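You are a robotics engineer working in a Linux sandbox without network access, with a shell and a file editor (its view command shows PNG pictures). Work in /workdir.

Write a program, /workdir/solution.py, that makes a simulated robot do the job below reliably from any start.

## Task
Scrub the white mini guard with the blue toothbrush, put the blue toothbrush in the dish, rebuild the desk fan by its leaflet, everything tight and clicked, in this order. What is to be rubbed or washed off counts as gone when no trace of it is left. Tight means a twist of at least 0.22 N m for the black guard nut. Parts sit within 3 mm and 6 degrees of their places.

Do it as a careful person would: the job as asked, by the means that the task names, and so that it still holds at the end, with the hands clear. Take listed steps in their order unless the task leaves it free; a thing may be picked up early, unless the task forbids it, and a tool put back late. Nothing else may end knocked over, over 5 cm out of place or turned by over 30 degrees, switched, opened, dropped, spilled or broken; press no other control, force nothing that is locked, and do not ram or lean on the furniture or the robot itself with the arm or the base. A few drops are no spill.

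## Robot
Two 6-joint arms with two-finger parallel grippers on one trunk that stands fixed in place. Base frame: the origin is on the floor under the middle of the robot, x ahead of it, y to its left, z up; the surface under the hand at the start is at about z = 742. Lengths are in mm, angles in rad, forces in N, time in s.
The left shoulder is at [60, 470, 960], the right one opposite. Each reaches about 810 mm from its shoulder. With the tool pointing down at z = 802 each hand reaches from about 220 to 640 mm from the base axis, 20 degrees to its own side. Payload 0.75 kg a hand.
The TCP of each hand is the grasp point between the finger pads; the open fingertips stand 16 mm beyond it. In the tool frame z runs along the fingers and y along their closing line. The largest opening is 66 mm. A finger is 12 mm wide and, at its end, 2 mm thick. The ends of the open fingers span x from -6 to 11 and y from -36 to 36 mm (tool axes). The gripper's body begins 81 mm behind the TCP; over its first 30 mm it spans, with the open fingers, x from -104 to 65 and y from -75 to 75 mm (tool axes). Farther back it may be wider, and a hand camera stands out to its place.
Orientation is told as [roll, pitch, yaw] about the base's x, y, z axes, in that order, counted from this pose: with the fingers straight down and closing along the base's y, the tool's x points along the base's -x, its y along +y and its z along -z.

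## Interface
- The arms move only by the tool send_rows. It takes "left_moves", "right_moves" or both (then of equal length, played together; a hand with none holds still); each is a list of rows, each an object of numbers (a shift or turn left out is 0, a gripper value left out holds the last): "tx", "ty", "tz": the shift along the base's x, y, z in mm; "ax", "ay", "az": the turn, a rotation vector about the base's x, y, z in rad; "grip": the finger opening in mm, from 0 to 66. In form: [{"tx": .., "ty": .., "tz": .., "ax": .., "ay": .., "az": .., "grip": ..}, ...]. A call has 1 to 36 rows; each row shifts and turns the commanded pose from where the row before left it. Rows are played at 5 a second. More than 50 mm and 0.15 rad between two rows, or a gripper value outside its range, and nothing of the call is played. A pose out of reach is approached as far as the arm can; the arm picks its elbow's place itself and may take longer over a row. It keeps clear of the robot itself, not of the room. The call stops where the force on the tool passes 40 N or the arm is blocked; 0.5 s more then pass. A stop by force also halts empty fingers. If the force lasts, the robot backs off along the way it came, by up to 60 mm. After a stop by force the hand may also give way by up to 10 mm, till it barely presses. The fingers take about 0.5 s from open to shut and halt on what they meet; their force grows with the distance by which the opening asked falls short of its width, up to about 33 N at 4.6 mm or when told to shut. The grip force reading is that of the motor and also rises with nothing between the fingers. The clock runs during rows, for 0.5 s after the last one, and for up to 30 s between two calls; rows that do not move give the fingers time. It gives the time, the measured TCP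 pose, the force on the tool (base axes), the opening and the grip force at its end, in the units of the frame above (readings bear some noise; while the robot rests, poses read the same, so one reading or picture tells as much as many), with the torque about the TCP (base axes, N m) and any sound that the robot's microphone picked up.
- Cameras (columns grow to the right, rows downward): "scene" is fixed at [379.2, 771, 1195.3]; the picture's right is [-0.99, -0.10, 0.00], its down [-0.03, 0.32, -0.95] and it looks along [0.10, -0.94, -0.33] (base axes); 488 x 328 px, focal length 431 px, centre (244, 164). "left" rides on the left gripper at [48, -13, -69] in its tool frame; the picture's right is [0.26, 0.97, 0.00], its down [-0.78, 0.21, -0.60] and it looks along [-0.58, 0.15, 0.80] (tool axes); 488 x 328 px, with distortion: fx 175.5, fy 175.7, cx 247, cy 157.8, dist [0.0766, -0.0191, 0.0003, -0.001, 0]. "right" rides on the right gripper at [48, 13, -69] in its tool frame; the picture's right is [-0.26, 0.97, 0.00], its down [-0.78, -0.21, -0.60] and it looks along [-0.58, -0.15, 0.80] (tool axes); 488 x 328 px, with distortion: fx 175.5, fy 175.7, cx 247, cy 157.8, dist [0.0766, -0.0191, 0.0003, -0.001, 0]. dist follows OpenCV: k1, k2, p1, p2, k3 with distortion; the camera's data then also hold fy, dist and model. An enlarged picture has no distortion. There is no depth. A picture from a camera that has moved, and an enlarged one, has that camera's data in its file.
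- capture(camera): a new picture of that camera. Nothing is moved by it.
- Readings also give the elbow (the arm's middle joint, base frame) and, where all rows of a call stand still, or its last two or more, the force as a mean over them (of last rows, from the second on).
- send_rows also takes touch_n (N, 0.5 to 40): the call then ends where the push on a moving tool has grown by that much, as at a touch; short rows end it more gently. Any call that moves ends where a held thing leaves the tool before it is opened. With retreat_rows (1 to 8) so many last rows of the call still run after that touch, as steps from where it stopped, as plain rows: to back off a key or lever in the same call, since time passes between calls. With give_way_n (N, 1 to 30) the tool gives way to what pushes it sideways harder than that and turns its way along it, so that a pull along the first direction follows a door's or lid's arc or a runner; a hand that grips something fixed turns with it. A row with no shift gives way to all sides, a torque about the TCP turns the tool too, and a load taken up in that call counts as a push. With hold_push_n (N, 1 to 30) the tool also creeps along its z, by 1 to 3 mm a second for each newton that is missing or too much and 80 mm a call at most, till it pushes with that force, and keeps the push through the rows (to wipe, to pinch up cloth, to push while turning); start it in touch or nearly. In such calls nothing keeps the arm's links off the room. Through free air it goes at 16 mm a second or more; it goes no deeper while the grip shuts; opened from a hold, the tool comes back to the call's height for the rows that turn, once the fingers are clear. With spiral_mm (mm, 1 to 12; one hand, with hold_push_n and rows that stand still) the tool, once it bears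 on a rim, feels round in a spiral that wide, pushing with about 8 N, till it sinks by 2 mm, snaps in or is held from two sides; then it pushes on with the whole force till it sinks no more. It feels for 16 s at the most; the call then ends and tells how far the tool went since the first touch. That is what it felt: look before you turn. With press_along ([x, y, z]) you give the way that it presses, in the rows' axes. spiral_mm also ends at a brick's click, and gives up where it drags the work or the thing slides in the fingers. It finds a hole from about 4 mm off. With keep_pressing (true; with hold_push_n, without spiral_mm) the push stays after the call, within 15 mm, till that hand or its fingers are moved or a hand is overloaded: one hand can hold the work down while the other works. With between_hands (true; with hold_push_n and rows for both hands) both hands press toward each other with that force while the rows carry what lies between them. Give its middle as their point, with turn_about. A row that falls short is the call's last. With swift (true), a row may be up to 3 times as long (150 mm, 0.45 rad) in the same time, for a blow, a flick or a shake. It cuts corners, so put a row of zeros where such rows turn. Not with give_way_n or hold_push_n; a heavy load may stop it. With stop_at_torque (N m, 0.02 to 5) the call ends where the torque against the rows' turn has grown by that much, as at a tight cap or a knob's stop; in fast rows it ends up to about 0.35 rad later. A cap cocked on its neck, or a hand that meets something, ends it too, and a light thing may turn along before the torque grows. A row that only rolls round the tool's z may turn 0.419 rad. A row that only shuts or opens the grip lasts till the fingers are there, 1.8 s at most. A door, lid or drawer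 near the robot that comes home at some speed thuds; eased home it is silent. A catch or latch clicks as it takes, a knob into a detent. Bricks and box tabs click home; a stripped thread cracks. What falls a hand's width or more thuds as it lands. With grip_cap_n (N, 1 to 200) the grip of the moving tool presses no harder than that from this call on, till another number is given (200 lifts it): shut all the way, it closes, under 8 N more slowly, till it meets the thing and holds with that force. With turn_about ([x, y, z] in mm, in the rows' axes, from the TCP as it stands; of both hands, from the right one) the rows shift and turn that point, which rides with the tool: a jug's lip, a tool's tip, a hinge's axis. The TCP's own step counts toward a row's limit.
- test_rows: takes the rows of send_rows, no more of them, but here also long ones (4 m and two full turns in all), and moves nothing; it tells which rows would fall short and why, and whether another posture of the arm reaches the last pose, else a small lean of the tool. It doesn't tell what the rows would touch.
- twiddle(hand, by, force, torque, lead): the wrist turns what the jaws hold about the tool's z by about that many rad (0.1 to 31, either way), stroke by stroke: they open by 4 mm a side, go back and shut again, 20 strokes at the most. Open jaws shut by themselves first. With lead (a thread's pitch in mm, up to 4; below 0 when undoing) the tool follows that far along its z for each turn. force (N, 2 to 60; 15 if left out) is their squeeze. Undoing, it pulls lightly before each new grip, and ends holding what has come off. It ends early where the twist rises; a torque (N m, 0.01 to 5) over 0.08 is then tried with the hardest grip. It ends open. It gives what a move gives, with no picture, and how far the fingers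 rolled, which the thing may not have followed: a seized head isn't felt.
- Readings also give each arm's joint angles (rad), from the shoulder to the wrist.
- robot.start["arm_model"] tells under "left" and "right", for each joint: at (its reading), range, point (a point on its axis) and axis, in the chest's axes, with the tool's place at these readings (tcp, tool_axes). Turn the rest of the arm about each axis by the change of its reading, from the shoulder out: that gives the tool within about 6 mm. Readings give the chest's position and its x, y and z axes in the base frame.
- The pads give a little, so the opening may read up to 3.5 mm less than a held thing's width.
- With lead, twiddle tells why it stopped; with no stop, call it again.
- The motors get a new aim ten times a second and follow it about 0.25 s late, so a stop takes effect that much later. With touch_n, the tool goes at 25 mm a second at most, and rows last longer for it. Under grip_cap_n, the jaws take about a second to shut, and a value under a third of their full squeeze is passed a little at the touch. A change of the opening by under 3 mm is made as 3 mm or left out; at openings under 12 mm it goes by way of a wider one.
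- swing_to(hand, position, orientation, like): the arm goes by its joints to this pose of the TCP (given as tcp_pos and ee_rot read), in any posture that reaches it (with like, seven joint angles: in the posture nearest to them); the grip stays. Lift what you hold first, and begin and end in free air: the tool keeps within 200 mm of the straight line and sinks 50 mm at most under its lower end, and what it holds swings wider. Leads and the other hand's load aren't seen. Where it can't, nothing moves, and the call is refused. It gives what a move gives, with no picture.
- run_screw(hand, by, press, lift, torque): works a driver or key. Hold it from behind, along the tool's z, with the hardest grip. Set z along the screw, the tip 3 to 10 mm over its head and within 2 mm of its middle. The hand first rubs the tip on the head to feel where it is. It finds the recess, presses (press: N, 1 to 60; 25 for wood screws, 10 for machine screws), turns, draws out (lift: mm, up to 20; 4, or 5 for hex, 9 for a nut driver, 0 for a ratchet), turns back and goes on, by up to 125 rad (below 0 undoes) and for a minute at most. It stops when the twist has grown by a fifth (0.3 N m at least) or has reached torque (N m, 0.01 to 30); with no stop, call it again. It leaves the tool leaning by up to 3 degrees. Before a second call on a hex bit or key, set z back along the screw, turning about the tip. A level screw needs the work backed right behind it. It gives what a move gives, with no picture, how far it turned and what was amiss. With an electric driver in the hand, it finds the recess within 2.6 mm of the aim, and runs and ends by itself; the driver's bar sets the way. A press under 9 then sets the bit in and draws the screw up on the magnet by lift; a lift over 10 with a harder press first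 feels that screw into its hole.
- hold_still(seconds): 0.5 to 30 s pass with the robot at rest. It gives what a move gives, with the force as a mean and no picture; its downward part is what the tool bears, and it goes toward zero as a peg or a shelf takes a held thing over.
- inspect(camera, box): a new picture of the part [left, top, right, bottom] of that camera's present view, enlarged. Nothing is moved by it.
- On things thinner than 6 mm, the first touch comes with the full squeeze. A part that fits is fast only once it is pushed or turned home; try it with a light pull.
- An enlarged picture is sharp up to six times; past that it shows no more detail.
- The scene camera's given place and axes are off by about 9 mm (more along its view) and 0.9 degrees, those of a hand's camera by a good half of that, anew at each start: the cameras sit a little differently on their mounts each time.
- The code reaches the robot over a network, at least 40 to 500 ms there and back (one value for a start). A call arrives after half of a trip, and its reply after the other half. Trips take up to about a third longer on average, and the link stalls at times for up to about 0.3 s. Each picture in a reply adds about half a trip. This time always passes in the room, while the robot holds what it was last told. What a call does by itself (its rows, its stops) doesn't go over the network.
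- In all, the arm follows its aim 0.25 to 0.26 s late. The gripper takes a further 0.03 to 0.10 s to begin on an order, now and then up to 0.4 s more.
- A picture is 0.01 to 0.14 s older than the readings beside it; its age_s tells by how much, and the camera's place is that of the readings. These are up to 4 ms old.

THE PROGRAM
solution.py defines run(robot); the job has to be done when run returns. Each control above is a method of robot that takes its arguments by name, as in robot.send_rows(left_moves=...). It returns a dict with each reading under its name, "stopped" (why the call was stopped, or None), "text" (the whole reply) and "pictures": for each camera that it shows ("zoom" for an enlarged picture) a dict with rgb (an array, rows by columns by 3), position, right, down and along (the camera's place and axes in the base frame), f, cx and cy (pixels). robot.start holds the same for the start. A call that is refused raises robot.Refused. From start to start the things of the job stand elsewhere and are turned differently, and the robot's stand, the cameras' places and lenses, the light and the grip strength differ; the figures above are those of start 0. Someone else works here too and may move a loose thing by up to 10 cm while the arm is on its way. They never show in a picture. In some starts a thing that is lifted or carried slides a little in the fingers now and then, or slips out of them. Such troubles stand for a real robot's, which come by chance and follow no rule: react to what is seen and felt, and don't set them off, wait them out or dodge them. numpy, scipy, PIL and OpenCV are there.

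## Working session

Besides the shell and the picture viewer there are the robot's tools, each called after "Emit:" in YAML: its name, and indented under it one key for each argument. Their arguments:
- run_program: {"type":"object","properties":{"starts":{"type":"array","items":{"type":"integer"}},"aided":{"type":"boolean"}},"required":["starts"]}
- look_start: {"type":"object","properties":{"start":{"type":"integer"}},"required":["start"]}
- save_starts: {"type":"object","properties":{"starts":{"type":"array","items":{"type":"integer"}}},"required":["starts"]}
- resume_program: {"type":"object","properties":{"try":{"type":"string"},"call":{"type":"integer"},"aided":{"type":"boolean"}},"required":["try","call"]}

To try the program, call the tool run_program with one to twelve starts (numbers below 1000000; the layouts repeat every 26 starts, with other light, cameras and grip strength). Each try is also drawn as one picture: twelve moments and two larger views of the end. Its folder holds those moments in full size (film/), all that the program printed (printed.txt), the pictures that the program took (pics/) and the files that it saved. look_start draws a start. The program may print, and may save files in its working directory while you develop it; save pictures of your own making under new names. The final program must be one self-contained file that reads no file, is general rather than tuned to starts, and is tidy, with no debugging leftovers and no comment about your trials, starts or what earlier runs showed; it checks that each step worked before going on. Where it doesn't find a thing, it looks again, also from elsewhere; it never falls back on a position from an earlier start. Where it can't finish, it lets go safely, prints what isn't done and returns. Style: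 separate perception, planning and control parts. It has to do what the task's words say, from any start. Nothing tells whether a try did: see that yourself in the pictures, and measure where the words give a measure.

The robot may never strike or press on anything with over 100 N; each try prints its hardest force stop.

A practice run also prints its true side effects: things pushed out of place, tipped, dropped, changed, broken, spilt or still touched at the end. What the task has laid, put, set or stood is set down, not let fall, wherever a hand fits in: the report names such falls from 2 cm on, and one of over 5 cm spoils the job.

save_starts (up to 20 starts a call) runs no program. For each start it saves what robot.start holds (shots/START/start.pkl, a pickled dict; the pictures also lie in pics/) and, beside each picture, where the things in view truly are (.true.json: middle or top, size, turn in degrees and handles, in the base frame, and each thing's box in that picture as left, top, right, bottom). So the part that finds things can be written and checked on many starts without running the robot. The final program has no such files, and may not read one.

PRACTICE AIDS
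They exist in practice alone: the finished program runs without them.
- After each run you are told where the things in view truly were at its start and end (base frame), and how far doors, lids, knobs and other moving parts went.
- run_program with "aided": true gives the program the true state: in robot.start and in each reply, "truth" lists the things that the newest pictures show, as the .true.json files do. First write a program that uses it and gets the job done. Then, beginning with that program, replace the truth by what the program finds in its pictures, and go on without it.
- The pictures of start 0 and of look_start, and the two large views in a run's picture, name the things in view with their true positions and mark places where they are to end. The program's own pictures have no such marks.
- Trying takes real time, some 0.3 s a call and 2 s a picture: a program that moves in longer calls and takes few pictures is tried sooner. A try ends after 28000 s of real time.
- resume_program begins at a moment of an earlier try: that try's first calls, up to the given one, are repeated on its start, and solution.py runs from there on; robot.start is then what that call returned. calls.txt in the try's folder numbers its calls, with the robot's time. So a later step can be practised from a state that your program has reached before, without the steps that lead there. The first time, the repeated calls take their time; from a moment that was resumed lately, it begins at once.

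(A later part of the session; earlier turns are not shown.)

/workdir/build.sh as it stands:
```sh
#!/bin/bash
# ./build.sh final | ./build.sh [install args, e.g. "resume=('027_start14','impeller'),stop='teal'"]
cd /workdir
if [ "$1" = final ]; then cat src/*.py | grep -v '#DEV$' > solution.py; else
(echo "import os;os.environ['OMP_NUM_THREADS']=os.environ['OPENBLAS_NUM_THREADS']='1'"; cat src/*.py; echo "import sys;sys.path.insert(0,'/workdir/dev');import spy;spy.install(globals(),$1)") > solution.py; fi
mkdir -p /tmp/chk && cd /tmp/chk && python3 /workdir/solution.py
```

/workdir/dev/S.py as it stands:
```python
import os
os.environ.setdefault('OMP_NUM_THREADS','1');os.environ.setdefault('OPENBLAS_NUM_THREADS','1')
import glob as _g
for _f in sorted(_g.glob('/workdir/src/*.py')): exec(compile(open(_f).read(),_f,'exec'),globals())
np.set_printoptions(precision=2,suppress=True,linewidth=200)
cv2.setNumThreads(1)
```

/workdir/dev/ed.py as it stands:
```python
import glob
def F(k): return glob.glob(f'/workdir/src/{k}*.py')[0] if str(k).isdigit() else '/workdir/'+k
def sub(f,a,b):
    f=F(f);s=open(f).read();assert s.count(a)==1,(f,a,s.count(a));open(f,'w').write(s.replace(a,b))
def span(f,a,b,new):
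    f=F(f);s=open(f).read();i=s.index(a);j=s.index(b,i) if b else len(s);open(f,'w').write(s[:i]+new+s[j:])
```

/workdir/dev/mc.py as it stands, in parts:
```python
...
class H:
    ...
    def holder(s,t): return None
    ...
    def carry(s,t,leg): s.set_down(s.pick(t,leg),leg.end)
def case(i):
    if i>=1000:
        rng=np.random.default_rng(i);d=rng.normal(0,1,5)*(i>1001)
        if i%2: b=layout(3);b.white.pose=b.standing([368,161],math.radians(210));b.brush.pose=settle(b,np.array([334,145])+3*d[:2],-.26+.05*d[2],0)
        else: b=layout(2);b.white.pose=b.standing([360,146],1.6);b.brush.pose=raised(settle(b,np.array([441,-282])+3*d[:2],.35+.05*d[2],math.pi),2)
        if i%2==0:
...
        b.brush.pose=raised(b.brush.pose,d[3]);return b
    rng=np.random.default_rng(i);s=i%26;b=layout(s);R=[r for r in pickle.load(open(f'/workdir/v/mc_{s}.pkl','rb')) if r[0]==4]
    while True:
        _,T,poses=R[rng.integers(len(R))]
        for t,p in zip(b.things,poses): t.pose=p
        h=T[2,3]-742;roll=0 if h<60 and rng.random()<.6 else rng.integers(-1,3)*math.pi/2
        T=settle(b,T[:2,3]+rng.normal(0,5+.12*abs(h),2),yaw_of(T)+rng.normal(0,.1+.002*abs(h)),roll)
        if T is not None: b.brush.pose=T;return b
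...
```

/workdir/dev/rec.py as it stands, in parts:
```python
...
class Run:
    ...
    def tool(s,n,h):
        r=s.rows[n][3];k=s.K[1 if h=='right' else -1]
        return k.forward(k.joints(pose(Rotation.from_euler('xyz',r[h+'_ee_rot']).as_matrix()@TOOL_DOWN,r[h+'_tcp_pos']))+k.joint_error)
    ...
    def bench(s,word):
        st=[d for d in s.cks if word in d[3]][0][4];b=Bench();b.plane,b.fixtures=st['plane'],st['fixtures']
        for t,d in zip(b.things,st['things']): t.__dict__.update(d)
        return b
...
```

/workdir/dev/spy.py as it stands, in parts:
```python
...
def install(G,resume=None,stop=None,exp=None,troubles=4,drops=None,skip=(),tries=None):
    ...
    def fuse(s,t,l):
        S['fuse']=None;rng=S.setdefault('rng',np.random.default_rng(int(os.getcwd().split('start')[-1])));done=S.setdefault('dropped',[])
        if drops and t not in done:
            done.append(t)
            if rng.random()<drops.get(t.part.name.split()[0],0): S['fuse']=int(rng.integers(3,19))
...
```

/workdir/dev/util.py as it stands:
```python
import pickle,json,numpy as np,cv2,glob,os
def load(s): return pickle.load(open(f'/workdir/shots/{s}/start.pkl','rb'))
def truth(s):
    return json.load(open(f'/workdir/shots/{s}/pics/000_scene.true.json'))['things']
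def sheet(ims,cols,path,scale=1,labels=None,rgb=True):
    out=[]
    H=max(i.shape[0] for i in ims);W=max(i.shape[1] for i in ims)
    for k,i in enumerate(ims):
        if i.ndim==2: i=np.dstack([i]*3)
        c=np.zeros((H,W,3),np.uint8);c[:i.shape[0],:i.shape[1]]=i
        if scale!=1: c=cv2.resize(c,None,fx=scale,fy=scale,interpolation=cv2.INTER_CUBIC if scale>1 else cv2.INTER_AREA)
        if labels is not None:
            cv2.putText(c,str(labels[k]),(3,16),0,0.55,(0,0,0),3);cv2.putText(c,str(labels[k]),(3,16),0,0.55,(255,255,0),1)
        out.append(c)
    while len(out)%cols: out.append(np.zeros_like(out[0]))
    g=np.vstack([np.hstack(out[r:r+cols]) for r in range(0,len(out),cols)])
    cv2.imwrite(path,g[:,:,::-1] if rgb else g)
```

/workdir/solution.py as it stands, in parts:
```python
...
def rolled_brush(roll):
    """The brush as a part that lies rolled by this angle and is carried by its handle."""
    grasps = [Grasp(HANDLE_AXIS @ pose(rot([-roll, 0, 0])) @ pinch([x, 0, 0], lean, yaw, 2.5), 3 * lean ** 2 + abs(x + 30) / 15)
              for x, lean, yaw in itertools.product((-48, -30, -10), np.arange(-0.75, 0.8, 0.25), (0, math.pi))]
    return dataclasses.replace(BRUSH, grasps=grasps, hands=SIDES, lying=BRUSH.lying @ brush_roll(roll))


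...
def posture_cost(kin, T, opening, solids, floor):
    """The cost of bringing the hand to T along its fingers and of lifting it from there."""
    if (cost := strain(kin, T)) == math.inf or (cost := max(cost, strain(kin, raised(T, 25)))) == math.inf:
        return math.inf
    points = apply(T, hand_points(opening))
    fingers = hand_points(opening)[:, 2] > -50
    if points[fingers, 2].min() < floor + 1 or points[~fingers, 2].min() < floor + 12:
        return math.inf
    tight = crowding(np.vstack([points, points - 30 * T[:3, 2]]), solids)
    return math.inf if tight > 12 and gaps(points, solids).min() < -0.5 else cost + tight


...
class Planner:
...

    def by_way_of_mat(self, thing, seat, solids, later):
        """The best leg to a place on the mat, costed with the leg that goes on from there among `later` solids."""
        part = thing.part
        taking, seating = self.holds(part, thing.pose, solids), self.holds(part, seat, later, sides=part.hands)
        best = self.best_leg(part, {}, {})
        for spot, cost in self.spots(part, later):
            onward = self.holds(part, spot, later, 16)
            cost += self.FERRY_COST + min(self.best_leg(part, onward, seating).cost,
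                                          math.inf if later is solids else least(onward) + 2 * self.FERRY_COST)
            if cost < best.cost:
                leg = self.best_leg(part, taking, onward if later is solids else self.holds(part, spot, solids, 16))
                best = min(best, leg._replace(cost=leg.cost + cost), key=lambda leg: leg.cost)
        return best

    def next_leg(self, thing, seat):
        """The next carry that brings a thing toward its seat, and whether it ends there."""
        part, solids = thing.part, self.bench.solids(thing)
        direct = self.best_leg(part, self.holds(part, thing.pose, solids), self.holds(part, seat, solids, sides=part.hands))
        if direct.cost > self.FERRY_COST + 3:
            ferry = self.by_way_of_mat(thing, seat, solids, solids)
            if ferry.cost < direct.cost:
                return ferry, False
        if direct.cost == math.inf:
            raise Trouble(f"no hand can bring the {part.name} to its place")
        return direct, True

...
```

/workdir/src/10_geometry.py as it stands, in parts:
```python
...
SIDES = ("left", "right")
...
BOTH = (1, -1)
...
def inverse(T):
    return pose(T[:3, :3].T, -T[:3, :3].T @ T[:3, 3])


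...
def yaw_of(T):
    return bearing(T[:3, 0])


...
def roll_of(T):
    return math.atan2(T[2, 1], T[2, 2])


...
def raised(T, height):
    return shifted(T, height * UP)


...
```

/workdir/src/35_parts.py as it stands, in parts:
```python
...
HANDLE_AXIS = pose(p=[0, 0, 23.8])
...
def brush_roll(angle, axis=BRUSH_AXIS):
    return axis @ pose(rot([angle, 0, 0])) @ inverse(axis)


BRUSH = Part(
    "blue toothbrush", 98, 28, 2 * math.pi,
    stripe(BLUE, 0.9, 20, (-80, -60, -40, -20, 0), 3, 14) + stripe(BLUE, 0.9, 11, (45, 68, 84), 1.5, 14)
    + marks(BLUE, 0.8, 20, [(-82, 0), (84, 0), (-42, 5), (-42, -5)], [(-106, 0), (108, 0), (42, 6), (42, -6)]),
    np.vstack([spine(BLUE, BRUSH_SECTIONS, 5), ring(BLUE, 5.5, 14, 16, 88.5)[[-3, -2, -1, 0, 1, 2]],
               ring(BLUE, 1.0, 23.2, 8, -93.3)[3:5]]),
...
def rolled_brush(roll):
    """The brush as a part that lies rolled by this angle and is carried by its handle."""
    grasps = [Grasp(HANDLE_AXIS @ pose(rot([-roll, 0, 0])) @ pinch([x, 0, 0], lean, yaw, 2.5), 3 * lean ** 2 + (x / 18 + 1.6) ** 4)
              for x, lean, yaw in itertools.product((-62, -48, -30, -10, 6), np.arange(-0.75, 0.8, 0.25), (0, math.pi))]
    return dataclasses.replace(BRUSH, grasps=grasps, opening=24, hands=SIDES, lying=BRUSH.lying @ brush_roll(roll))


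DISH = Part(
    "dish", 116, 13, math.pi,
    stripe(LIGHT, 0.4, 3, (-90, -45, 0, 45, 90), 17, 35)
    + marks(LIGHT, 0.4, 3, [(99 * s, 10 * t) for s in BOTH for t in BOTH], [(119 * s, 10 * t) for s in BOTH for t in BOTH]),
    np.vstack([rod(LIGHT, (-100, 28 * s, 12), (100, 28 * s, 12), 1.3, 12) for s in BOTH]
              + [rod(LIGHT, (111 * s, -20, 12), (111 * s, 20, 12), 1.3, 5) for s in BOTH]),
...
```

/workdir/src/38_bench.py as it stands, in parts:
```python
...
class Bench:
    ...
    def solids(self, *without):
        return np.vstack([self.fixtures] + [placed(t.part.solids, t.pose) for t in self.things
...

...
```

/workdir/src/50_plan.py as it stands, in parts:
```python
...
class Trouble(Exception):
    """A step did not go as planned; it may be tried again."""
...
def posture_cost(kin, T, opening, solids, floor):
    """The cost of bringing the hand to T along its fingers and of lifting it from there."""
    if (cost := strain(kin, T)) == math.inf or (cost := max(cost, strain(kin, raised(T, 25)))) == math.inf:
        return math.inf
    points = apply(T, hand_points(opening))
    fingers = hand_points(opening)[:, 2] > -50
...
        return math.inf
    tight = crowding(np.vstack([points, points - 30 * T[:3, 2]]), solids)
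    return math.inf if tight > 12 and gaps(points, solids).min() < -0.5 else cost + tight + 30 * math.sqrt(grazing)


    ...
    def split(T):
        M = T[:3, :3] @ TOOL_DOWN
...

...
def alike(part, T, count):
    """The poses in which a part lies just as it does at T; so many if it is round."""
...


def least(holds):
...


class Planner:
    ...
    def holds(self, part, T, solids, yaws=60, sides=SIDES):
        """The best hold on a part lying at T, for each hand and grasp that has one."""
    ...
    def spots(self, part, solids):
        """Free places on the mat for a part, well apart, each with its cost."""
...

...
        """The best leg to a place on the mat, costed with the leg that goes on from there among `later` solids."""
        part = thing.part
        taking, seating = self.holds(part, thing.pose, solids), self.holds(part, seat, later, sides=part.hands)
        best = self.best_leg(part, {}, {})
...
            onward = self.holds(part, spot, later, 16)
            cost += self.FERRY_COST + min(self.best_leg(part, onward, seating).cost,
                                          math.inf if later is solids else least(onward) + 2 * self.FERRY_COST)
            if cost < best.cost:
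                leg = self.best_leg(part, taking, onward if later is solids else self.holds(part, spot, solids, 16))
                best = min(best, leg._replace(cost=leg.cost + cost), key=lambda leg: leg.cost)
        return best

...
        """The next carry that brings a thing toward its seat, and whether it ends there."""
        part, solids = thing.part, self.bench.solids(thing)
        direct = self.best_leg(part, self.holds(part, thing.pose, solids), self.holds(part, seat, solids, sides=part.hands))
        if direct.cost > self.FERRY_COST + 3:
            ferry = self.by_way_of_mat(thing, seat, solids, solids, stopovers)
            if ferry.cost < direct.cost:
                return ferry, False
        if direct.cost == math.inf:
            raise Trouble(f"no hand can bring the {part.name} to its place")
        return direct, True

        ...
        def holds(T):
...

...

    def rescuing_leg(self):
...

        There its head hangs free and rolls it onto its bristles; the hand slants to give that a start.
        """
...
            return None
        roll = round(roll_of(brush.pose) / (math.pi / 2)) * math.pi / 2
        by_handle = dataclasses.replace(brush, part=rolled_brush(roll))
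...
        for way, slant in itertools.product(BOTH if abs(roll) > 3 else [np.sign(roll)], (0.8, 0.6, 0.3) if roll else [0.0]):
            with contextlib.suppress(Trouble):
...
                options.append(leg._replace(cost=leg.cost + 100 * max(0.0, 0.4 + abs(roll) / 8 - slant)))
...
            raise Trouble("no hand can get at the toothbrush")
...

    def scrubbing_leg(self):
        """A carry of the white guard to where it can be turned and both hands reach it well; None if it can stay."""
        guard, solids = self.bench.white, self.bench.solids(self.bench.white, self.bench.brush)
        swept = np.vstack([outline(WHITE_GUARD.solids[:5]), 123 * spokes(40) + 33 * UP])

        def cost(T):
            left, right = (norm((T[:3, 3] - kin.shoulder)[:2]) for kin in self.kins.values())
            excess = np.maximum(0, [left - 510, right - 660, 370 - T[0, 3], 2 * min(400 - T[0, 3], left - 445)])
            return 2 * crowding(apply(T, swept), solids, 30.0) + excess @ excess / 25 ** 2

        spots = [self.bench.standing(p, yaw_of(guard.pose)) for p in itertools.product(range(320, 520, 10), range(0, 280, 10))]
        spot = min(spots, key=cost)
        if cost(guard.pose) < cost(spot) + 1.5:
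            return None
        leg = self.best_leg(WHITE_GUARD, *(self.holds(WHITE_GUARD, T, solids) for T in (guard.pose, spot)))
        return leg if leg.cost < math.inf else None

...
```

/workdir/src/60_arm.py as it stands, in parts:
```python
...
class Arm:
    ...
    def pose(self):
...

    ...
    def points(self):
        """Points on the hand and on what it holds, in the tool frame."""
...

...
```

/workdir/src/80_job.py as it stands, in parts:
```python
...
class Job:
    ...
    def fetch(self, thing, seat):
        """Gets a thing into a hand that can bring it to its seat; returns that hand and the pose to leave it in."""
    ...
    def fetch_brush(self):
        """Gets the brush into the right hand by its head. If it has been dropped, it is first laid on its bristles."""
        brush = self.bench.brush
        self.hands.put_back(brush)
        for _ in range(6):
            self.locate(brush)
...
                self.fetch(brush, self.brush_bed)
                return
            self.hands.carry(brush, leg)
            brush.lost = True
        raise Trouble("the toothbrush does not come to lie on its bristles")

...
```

```bash
cd /workdir/dev && cat > /tmp/e.py <<'EOF'
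from ed import *
sub(50,'''    if points[fingers, 2].min() < floor + 1 or points[~fingers, 2].min() < floor + 12:
        return math.inf
''','''    grazing = max(0.0, floor + 1 - points[fingers, 2].min())
    if grazing > 4 or points[~fingers, 2].min() < floor + 12:
        return math.inf
''')
sub(50,"else cost + tight\n","else cost + tight + 30 * math.sqrt(grazing)\n")
sub(50,"        for spot, cost in self.spots(part, later):\n","        for spot, cost in self.spots(part, later) + list(stopovers):\n")
sub(50,"def by_way_of_mat(self, thing, seat, solids, later):","def by_way_of_mat(self, thing, seat, solids, later, stopovers=()):")
sub(50,"def next_leg(self, thing, seat):","def next_leg(self, thing, seat, stopovers=()):")
sub(50,"self.by_way_of_mat(thing, seat, solids, solids)","self.by_way_of_mat(thing, seat, solids, solids, stopovers)")
span(50,"    def rescuing_leg(self):","    def scrubbing_leg",'''    def rescuing_leg(self):
        """A carry by the handle that brings the brush, however it lies, toward its rest; None if it can be taken as it lies.

        There its head hangs free and rolls it onto its bristles; the hand slants to give that a start.
        """
        brush, rest, options = self.bench.brush, self.bench.brush_rest, []
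        here, on_rest = (least(self.holds(BRUSH, T, self.bench.solids(brush), sides=BRUSH.hands)) for T in (brush.pose, rest))
        takeable = abs(roll_of(brush.pose)) < 0.35 and here < math.inf
        if takeable and here < on_rest + 25:
            return None
        roll = round(roll_of(brush.pose) / (math.pi / 2)) * math.pi / 2
        by_handle = dataclasses.replace(brush, part=rolled_brush(roll))
        in_dish = [(raised(T @ by_handle.part.lying, 3), 60) for T in alike(DISH, self.bench.dish.pose, 2)]
        for way, slant in itertools.product(BOTH if abs(roll) > 3 else [np.sign(roll)], (0.8, 0.6, 0.3) if roll else [0.0]):
            with contextlib.suppress(Trouble):
                seat = rest @ pose(p=[0, -6 * way, 2]) @ brush_roll(roll - way * slant, HANDLE_AXIS)
                leg, _ = self.next_leg(by_handle, seat, in_dish)
                options.append(leg._replace(cost=leg.cost + 100 * max(0.0, 0.4 + abs(roll) / 8 - slant)))
        if not options and not takeable:
            raise Trouble("no hand can get at the toothbrush")
        return min(options, key=lambda leg: leg.cost, default=None)

''')
span(80,"            here, on_rest = (least(","            self.hands.carry(brush, leg)",'''            if not (leg := self.planner.rescuing_leg()):
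                self.fetch(brush, self.brush_bed)
                return
''')
sub(35,"itertools.product((-48, -30, -10), np.arange","itertools.product((-62, -48, -30, -10, 6), np.arange")
sub(35,"3 * lean ** 2 + abs(x + 30) / 15)","3 * lean ** 2 + (x / 18 + 1.6) ** 4)")
sub(35,"grasps=grasps, hands=SIDES, lying","grasps=grasps, opening=24, hands=SIDES, lying")
sub('dev/mc.py',"        b.brush.pose=raised(b.brush.pose,d[3]);return b\n","""        if i%2==0:
            ps,b.plane,b.fixtures,b.brush_rest,_=pickle.load(open('/workdir/v/c184.pkl','rb'))
            for t,p in zip(b.things,ps): t.pose=p
        b.brush.pose=raised(b.brush.pose,d[3]);return b
""")
EOF
python3 - </tmp/e.py; timeout 560 python3 mc.py $(seq 1000 1005) 49 93 97; python3 -c "
import pickle
for r in pickle.load(open('/tmp/mc.pkl','rb')): print(r[0],r[4],r[6],end='; ')"
```

```text
0 of 9 Counter({'guard': 4, 'mat': 3, 'dish': 2}) Counter() max 22 s

1000 Rh34 rest RH5 16s; 1001 Lh112 RH3 4s; 1002 Rh33 rest RH5 16s; 1003 Lh112 RH3 4s; 1004 Rh34 rest RH5 16s; 1005 Lh112 RH3 4s; 49 Rh41 Rh10 rest RH3 13s; 93 Rh40 Rh4 rest RH3 22s; 97 Lh45 Rh32 rest RH3 15s; 
```

```bash
cd /workdir/dev && timeout 570 python3 mc.py $(seq 104 233)
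```

```text
1 of 130 Counter({'guard': 71, 'dish': 34, 'mat': 25}) Counter({'mat': 1}) max 25 s
226 mat [-18. -94.] yaw -3.1 roll 1.6 p 0.1  no hand can get at the to 7s
226
```

```bash
cd /workdir/dev && cat > /tmp/e.py <<'EOF'
from ed import *
sub('dev/spy.py',"        S['fuse']=None;rng=S.setdefault","        if not(drops and 'blue' in drops and 'white' in t.part.name and s.holder(s.bench.brush)): S['fuse']=None\n        rng=S.setdefault")
sub('dev/spy.py',"        if drops and t not in done:","        if drops and 'blue' in t.part.name:\n            if l.grasp.tool[0,3]>50 and done.count(t)<drops.get('blue',0): done.append(t);S['fuse']=int(rng.integers(8,110))\n        elif drops and t not in done:")
EOF
python3 - </tmp/e.py; cd ..; ./build.sh "troubles=10,drops=dict(blue=2),stop='clear the small'"
```

```text
(no output)
```

Emit:
run_program:
  starts: [182,183,185,186,189,190]

```text
start 182: the program ran to its end; ended at 1056 s after 578 calls; force stops 0; side effects: none; picture: runs/068_start182/film.png
truly, at the start (base frame, mm): blue toothbrush middle [476.0, -334.0, 759.0], turned -175.0 degrees; white mini guard middle [397.0, 80.0, 769.0], turned -89.0 degrees; dish top [325.0, -221.0, 746.0], turned -90.0 degrees; teal front guard middle [675.0, -211.0, 765.0], turned -180.0 degrees; black guard nut middle [682.0, 174.0, 749.0], turned -88.0 degrees; yellow impeller middle [648.0, 53.0, 762.0], turned 84.0 degrees; orange rim cap middle [534.0, -99.0, 750.0], turned -162.0 degrees; orange rim cap middle [442.0, -86.0, 750.0], turned -86.0 degrees; stator middle [460.0, 651.0, 763.0], turned -90.0 degrees; dish middle [325.0, -221.0, 748.0], turned -90.0 degrees; blue bearing cover middle [380.0, 454.0, 754.0], turned 90.0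 degrees; rear motor frame middle [490.0, 466.0, 796.0], turned -90.0 degrees; brass thumb nut middle [315.0, 406.0, 749.0], turned 90.0 degrees; brush rest middle [447.0, -336.0, 752.0], turned -85.0 degrees
truly, at the end (base frame, mm): blue toothbrush middle [329.0, -217.0, 752.0], turned 88.0 degrees; white mini guard middle [405.0, 80.0, 769.0], turned 2.0 degrees; dish top [325.0, -221.0, 746.0], turned -90.0 degrees; teal front guard middle [675.0, -211.0, 765.0], turned -180.0 degrees; black guard nut middle [682.0, 174.0, 749.0], turned -88.0 degrees; yellow impeller middle [648.0, 53.0, 762.0], turned 84.0 degrees; orange rim cap middle [534.0, -99.0, 750.0], turned -162.0 degrees; orange rim cap middle [441.0, -13.0, 750.0], turned -20.0 degrees; dish middle [325.0, -221.0, 748.0], turned -90.0 degrees; brush rest middle [447.0, -336.0, 752.0], turned -85.0 degrees; blue bearing cover middle [380.0, 454.0, 754.0], turned 90.0 degrees; black capacitor middle [377.0, 368.0, 757.0], turned -90.0 degrees; brass thumb nut middle [315.0, 354.0, 749.0], turned 90.0 degrees; brass thumb nut middle [315.0, 302.0, 749.0], turned 90.0 degrees; white thermal fuse middle [368.0, 306.0, 754.0], turned -90.0 degrees; rear motor frame middle [490.0, 466.0, 796.0], turned -90.0 degrees

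start 183: the program ran to its end; ended at 1575 s after 814 calls; force stops 0; side effects: none; picture: runs/068_start183/film.png
truly, at the start (base frame, mm): blue toothbrush middle [470.0, -243.0, 759.0], turned -178.0 degrees; white mini guard middle [409.0, 166.0, 769.0], turned -88.0 degrees; dish top [325.0, -121.0, 746.0], turned -90.0 degrees; teal front guard middle [675.0, -111.0, 765.0], turned -180.0 degrees; black guard nut middle [619.0, 303.0, 749.0], turned -3.0 degrees; yellow impeller middle [641.0, 184.0, 762.0], turned 90.0 degrees; orange rim cap middle [536.0, -181.0, 750.0], turned 6.0 degrees; orange rim cap middle [381.0, 24.0, 750.0], turned 11.0 degrees; dish middle [325.0, -121.0, 748.0], turned -90.0 degrees; brush rest middle [441.0, -244.0, 752.0], turned -88.0 degrees; yellow shaft cap middle [368.0, 351.0, 753.0], turned 90.0 degrees; brass thumb nut middle [315.0, 350.0, 749.0], turned 90.0 degrees; white thermal fuse middle [368.0, 406.0, 754.0], turned -90.0 degrees; front motor shield middle [450.0, 381.0, 756.0], turned -90.0 degrees; brass thumb nut middle [315.0, 402.0, 749.0], turned 90.0 degrees; rotor middle [565.0, 371.0, 820.0], turned 90.0 degrees
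truly, at the end (base frame, mm): blue toothbrush middle [328.0, -116.0, 752.0], turned 88.0 degrees; white mini guard middle [343.0, 174.0, 769.0], turned 10.0 degrees; dish top [325.0, -121.0, 746.0], turned -90.0 degrees; teal front guard middle [675.0, -111.0, 765.0], turned -180.0 degrees; black guard nut middle [619.0, 303.0, 749.0], turned -3.0 degrees; yellow impeller middle [641.0, 184.0, 762.0], turned 90.0 degrees; orange rim cap middle [536.0, -181.0, 750.0], turned 6.0 degrees; orange rim cap middle [381.0, 24.0, 750.0], turned 11.0 degrees; dish middle [325.0, -121.0, 748.0], turned -90.0 degrees; brush rest middle [441.0, -243.0, 752.0], turned -88.0 degrees; brass thumb nut middle [315.0, 454.0, 749.0], turned 90.0 degrees; brass thumb nut middle [315.0, 402.0, 749.0], turned 90.0 degrees; brass thumb nut middle [315.0, 506.0, 749.0], turned 90.0 degrees; black capacitor middle [377.0, 468.0, 757.0], turned -90.0 degrees; white thermal fuse middle [368.0, 406.0, 754.0], turned -90.0 degrees; brass thumb nut middle [315.0, 350.0, 749.0], turned 90.0 degrees

start 185: the program ran to its end; ended at 1434 s after 717 calls; force stops 0; side effects: none; picture: runs/068_start185/film.png
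truly, at the start (base frame, mm): blue toothbrush middle [512.0, -199.0, 759.0], turned -180.0 degrees; white mini guard middle [416.0, 224.0, 769.0], turned -7.0 degrees; dish top [325.0, -71.0, 746.0], turned -90.0 degrees; teal front guard middle [675.0, -61.0, 765.0], turned -180.0 degrees; black guard nut middle [604.0, 319.0, 749.0], turned 92.0 degrees; yellow impeller middle [687.0, 193.0, 762.0], turned 110.0 degrees; orange rim cap middle [490.0, 57.0, 750.0], turned 98.0 degrees; orange rim cap middle [438.0, -129.0, 750.0], turned 83.0 degrees; dish middle [325.0, -71.0, 748.0], turned -90.0 degrees; yellow shaft cap middle [368.0, 401.0, 753.0], turned 90.0 degrees; brass thumb nut middle [315.0, 400.0, 749.0], turned 90.0 degrees; front motor shield middle [450.0, 431.0, 756.0], turned -90.0 degrees; white thermal fuse middle [368.0, 456.0, 754.0], turned -90.0 degrees; brass thumb nut middle [315.0, 452.0, 749.0], turned 90.0 degrees; rotor middle [565.0, 421.0, 820.0], turned 90.0 degrees; brush rest middle [483.0, -199.0, 752.0], turned -90.0 degrees
truly, at the end (base frame, mm): blue toothbrush middle [332.0, -67.0, 752.0], turned 87.0 degrees; white mini guard middle [373.0, 158.0, 769.0], turned -164.0 degrees; dish top [325.0, -71.0, 746.0], turned -90.0 degrees; teal front guard middle [675.0, -61.0, 765.0], turned -180.0 degrees; black guard nut middle [604.0, 319.0, 749.0], turned 92.0 degrees; yellow impeller middle [687.0, 193.0, 762.0], turned 110.0 degrees; orange rim cap middle [490.0, 57.0, 750.0], turned 98.0 degrees; orange rim cap middle [438.0, -129.0, 750.0], turned 83.0 degrees; dish middle [325.0, -71.0, 748.0], turned -90.0 degrees; brush rest middle [483.0, -198.0, 752.0], turned -90.0 degrees; brass thumb nut middle [315.0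, 452.0, 749.0], turned 90.0 degrees; white thermal fuse middle [368.0, 456.0, 754.0], turned -90.0 degrees; brass thumb nut middle [315.0, 400.0, 749.0], turned 90.0 degrees; yellow shaft cap middle [368.0, 401.0, 753.0], turned 90.0 degrees; black capacitor middle [377.0, 518.0, 757.0], turned -90.0 degrees; front motor shield middle [450.0, 431.0, 756.0], turned -90.0 degrees

start 186: the program ran to its end; ended at 1347 s after 705 calls; force stops 0; side effects: none; picture: runs/068_start186/film.png
truly, at the start (base frame, mm): blue toothbrush middle [527.0, -200.0, 759.0], turned 179.0 degrees; white mini guard middle [430.0, 225.0, 769.0], turned -91.0 degrees; dish top [325.0, -71.0, 746.0], turned -90.0 degrees; teal front guard middle [662.0, -58.0, 765.0], turned 179.0 degrees; black guard nut middle [607.0, 334.0, 749.0], turned -54.0 degrees; yellow impeller middle [658.0, 193.0, 762.0], turned 97.0 degrees; orange rim cap middle [455.0, 91.0, 750.0], turned -166.0 degrees; orange rim cap middle [675.0, 315.0, 750.0], turned -115.0 degrees; dish middle [325.0, -71.0, 748.0], turned -90.0 degrees; brush rest middle [498.0, -199.0, 752.0], turned -91.0 degrees; yellow shaft cap middle [368.0, 401.0, 753.0], turned 90.0 degrees; brass thumb nut middle [315.0, 400.0, 749.0], turned 90.0 degrees; brown lead middle [493.0, -336.0, 751.0]; front motor shield middle [450.0, 431.0, 756.0], turned -90.0 degrees; white thermal fuse middle [368.0, 456.0, 754.0], turned -90.0 degrees; rotor middle [565.0, 421.0, 820.0], turned 90.0 degrees
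truly, at the end (base frame, mm): blue toothbrush middle [337.0, -68.0, 752.0], turned 84.0 degrees; white mini guard middle [339.0, 170.0, 769.0], turned -113.0 degrees; dish top [325.0, -71.0, 746.0], turned -90.0 degrees; teal front guard middle [662.0, -58.0, 765.0], turned 179.0 degrees; black guard nut middle [607.0, 334.0, 749.0], turned -54.0 degrees; yellow impeller middle [658.0, 193.0, 762.0], turned 97.0 degrees; orange rim cap middle [455.0, 91.0, 750.0], turned -166.0 degrees; orange rim cap middle [675.0, 315.0, 750.0], turned -115.0 degrees; dish middle [325.0, -71.0, 748.0], turned -90.0 degrees; brush rest middle [499.0, -198.0, 752.0], turned -92.0 degrees; brass thumb nut middle [315.0, 452.0, 749.0], turned 90.0 degrees; brass thumb nut middle [315.0, 400.0, 749.0], turned 90.0 degrees; white thermal fuse middle [368.0, 456.0, 754.0], turned -90.0 degrees; brass thumb nut middle [315.0, 504.0, 749.0], turned 90.0 degrees; yellow shaft cap middle [368.0, 401.0, 753.0], turned 90.0 degrees; black capacitor middle [377.0, 518.0, 757.0], turned -90.0 degrees

start 189: the program ran to its end; ended at 1237 s after 930 calls; force stops 0; side effects: sf brush on the floor; sf brush was dropped, not set down; picture: runs/068_start189/film.png
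truly, at the start (base frame, mm): blue toothbrush middle [520.0, -301.0, 759.0], turned -178.0 degrees; white mini guard middle [458.0, 44.0, 769.0], turned -91.0 degrees; dish top [375.0, -221.0, 746.0], turned -90.0 degrees; teal front guard middle [725.0, -211.0, 765.0], turned -180.0 degrees; black guard nut middle [545.0, 204.0, 749.0], turned 179.0 degrees; yellow impeller middle [703.0, 92.0, 762.0], turned -23.0 degrees; orange rim cap middle [561.0, -107.0, 750.0], turned 168.0 degrees; orange rim cap middle [592.0, -152.0, 750.0], turned -163.0 degrees; brass thumb nut middle [365.0, 250.0, 749.0], turned 90.0 degrees; yellow shaft cap middle [418.0, 251.0, 753.0], turned 90.0 degrees; brass thumb nut middle [365.0, 302.0, 749.0], turned 90.0 degrees; white thermal fuse middle [418.0, 306.0, 754.0], turned -90.0 degrees; dish middle [375.0, -221.0, 748.0], turned -90.0 degrees; front motor shield middle [500.0, 281.0, 756.0], turned -90.0 degrees; brass thumb nut middle [365.0, 354.0, 749.0], turned 90.0 degrees; black capacitor middle [427.0, 368.0, 757.0], turned -90.0 degrees
truly, at the end (base frame, mm): white mini guard middle [403.0, 90.0, 769.0], turned 179.0 degrees; dish top [375.0, -221.0, 746.0], turned -90.0 degrees; teal front guard middle [725.0, -211.0, 765.0], turned -180.0 degrees; black guard nut middle [545.0, 204.0, 749.0], turned 179.0 degrees; yellow impeller middle [703.0, 92.0, 762.0], turned -23.0 degrees; orange rim cap middle [561.0, -107.0, 750.0], turned 168.0 degrees; orange rim cap middle [592.0, -152.0, 750.0], turned -163.0 degrees; brass thumb nut middle [365.0, 406.0, 749.0], turned 90.0 degrees; blue bearing cover middle [430.0, 454.0, 754.0], turned 90.0 degrees; brass thumb nut middle [365.0, 354.0, 749.0], turned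 90.0 degrees; black capacitor middle [427.0, 368.0, 757.0], turned -90.0 degrees; brass thumb nut middle [365.0, 302.0, 749.0], turned 90.0 degrees; white thermal fuse middle [418.0, 306.0, 754.0], turned -90.0 degrees; brass thumb nut middle [365.0, 250.0, 749.0], turned 90.0 degrees; rear motor frame middle [540.0, 466.0, 796.0], turned -90.0 degrees; yellow shaft cap middle [418.0, 251.0, 753.0], turned 90.0 degrees

start 190: the program ran to its end; ended at 584 s after 310 calls; force stops 0; side effects: none; picture: runs/068_start190/film.png
truly, at the start (base frame, mm): blue toothbrush middle [426.0, -257.0, 759.0], turned 164.0 degrees; white mini guard middle [371.0, 115.0, 769.0], turned 9.0 degrees; dish top [275.0, -171.0, 746.0], turned -90.0 degrees; teal front guard middle [625.0, -161.0, 765.0], turned -180.0 degrees; black guard nut middle [552.0, 233.0, 749.0], turned -152.0 degrees; yellow impeller middle [606.0, 98.0, 762.0], turned 102.0 degrees; orange rim cap middle [491.0, -184.0, 750.0], turned -148.0 degrees; orange rim cap middle [329.0, -182.0, 750.0], turned 55.0 degrees; dish middle [275.0, -171.0, 748.0], turned -90.0 degrees; brush rest middle [398.0, -249.0, 752.0], turned -106.0 degrees; yellow shaft cap middle [318.0, 301.0, 753.0], turned 90.0 degrees; brass thumb nut middle [265.0, 300.0, 749.0], turned 90.0 degrees; front motor shield middle [400.0, 331.0, 756.0], turned -90.0 degrees; white thermal fuse middle [318.0, 356.0, 754.0], turned -90.0 degrees; rotor middle [515.0, 321.0, 820.0], turned 90.0 degrees; brass thumb nut middle [265.0, 352.0, 749.0], turned 90.0 degrees
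truly, at the end (base frame, mm): blue toothbrush middle [438.0, -229.0, 748.0], turned 162.0 degrees; white mini guard middle [359.0, 130.0, 769.0], turned 9.0 degrees; dish top [275.0, -171.0, 746.0], turned -90.0 degrees; teal front guard middle [625.0, -161.0, 765.0], turned -180.0 degrees; black guard nut middle [552.0, 233.0, 749.0], turned -152.0 degrees; yellow impeller middle [606.0, 98.0, 762.0], turned 102.0 degrees; orange rim cap middle [491.0, -184.0, 750.0], turned -148.0 degrees; orange rim cap middle [329.0, -182.0, 750.0], turned 55.0 degrees; black capacitor middle [327.0, 418.0, 757.0], turned -90.0 degrees; blue bearing cover middle [330.0, 504.0, 754.0], turned 90.0 degrees; brass thumb nut middle [265.0, 404.0, 749.0], turned 90.0 degrees; white thermal fuse middle [318.0, 356.0, 754.0], turned -90.0 degrees; brown plug middle [425.0, -529.0, 770.0], turned 90.0 degrees; brass thumb nut middle [265.0, 352.0, 749.0], turned 90.0 degrees; rear motor frame middle [440.0, 516.0, 796.0], turned -90.0 degrees; brown plug middle [461.0, -529.0, 770.0], turned 90.0 degrees
```

```bash
cd /workdir; cat > dev/br.py <<'EOF'
import sys,re,glob
for f in sorted(glob.glob(f'/workdir/runs/{sys.argv[1]}*/trace.txt')):
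  o=[]
  for l in open(f):
    if 'clear the small' in l: break
    if ' grasp [' in l: o.append('g')
    elif '   rub' in l: o.append('r')
    elif 'pick blue' in l: m=re.findall(r'\[(.*?)\]',l);o.append('%s%s[%.0f,%.0f]'%(l.split()[5][0].upper(),l.split()[7],*map(float,m[0].split()[:2])))
    elif 'examined blue' in l: o.append('ex%s(%s,roll %s)'%(l.split()[0],l.split()[5],l.split()[-3]))
    elif '!!' in l: o.append('!!'+l.split()[0]+('DROP' if 'DROP' in l else l.strip()[-16:]))
  print(f.split('start')[1].split('/')[0],' '.join(o).replace('r r','rr').replace('r r','rr'))
EOF
python3 dev/br.py 068
```

```text
182 R4[481,-333] g rrr !!150DROP ex209(0.98,roll -0.01) R26[367,110] g !!247DROP ex309(0.81,roll -3.11) R5[336,-75] ex365(0.86,roll -1.54) R6[481,-406] ex421(1.00,roll 0.00) R4[484,-334] g rrrr g rr
183 R4[479,-242] g rrrr !!180DROP ex246(0.90,roll -1.60) R8[369,-211] ex304(0.99,roll -0.00) R4[480,-238] g r g !!383DROP ex441(0.79,roll -1.43) L18[330,225] ex498(0.92,roll -1.61) L28[511,60] ex553(0.81,roll -1.62) R55[326,8] ex615(0.79,roll -1.49) R4[545,-243] ex672(0.99,roll 0.00) R4[481,-240] g rrr g r
185 R11[515,-198] g rrr g !!197DROP ex257(0.84,roll 3.11) R24[340,149] ex318(0.83,roll 3.12) R13[666,-211] ex376(0.99,roll 0.01) R6[517,-203] g rr !!434DROP ex491(1.00,roll -0.01) R57[352,199] ex554(0.97,roll -0.00) R3[316,-209] g rr g g rr
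186 R12[526,-205] !!134DROP ex172(0.76,roll -1.53) R3[427,-259] ex228(0.99,roll 0.00) R12[528,-204] g rrr !!287DROP ex341(0.67,roll 3.01) R33[340,155] ex402(0.77,roll 3.10) R35[322,-212] ex460(0.80,roll 2.97) R44[523,-239] ex517(0.99,roll 0.30) R10[526,-213] g rr g rrr g r
189 R5[525,-294] g rrrr !!179DROP ex239(0.97,roll -0.02) R26[361,114] g !!284DROP !!409 can't be found. !!513 can't be found. !!617 can't be found. !!721 can't be found. !!826 can't be found. !!930 can't be found.
190 R4[421,-257] !!123DROP ex161(0.93,roll 0.23) R4[392,-226] !!176DROP ex214(0.81,roll -3.12) R4[495,-268] ex271(0.88,roll 1.55) !!271 the toothbrush. !!280 the toothbrush. !!287 the toothbrush. !!294 the toothbrush. !!301 the toothbrush. !!308 the toothbrush.
```

```bash
cd /workdir/dev && python3 - <<'EOF'
from rec import *
R=Run('068_start189')
for n in [n for n in R.rows if 270<n<=284][-2:]:
    T=R.tool(n,'right');B=T@inverse(min(BRUSH.grasps,key=lambda g:g.cost).tool);print(n,T[:3,3].round(),'brush',B[:3,3].round(),round(yaw_of(B),2))
EOF
grep -A14 '^214 .*examined' ../runs/068_start190/trace.txt | cut -c1-140 | head -12; W=420 C=4 python3 rec.py 068_start190 271
```

```text
283 [ 300. -269.  989.] brush [ 372. -229.  962.] -2.63
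284 [ 306. -229.  975.] brush [ 377. -184.  952.] -2.57
214 354    examined blue toothbrush 0.81 [ 494.6 -268.4  770. ] yaw 2.69 roll -3.12 tilt 3.12
214 354 pick blue toothbrush right cost 4 lean 0.03 [ 494.6 -268.4  770. ] -> [ 418.2 -267.3  784.2]
218 369   fit blue pick 0.73/0.9 at [ 494.9 -268.3  770. ] d 0.3 0.1 -0.0 /0 -0 1
221 372   fit blue take 0.69/0.8 at [ 495.3 -268.1  770. ] d 0.4 0.2 -0.0 /0 -0 0
223 374   settle 1 0.6 -0.3 0.2 /7 -2 -0
224 376   took 11.1
225 377 set_down
232 388   held blue 0.75 at [ 271.9 -286.7 1000.7] d 0.1 -0.1 1.2 /-7 11 -0
241 410   relax release [ 389.6 -250.2  778.1] [-2.0, -2.2, 8.8] 0.08
244 414 search
271 480    examined blue toothbrush 0.88 [ 437.4 -214.   747.2] yaw -0.32 roll 1.55 tilt 1.55
271 480 !! Trying to scrub the white guard: no hand can get at the toothbrush.
```

View /workdir/v/a.png

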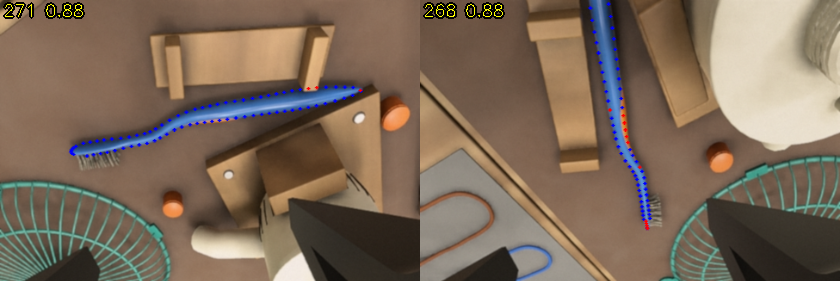

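```bash
cd /workdir/dev && cat > /tmp/e.py <<'EOF'
from ed import *
span(50,"                seat = rest @ pose(p=[0, -6 * way, 2])","        if not options and not takeable",'''                seat = rest @ pose(p=[0, -way * (3 + 2 * abs(roll)), 2]) @ brush_roll(roll - way * slant, HANDLE_AXIS)
                leg, _ = self.next_leg(by_handle, seat, in_dish)
                toward_motor = way * rest[:3, 1] @ (self.bench.motor.pose - rest)[:3, 3] > 0
                options.append(leg._replace(cost=leg.cost + 100 * max(0.0, 0.4 + abs(roll) / 8 - slant) + 12 * toward_motor))
''')
EOF
python3 - </tmp/e.py; cd ..; ./build.sh "troubles=7"
```

```text
(no output)
```

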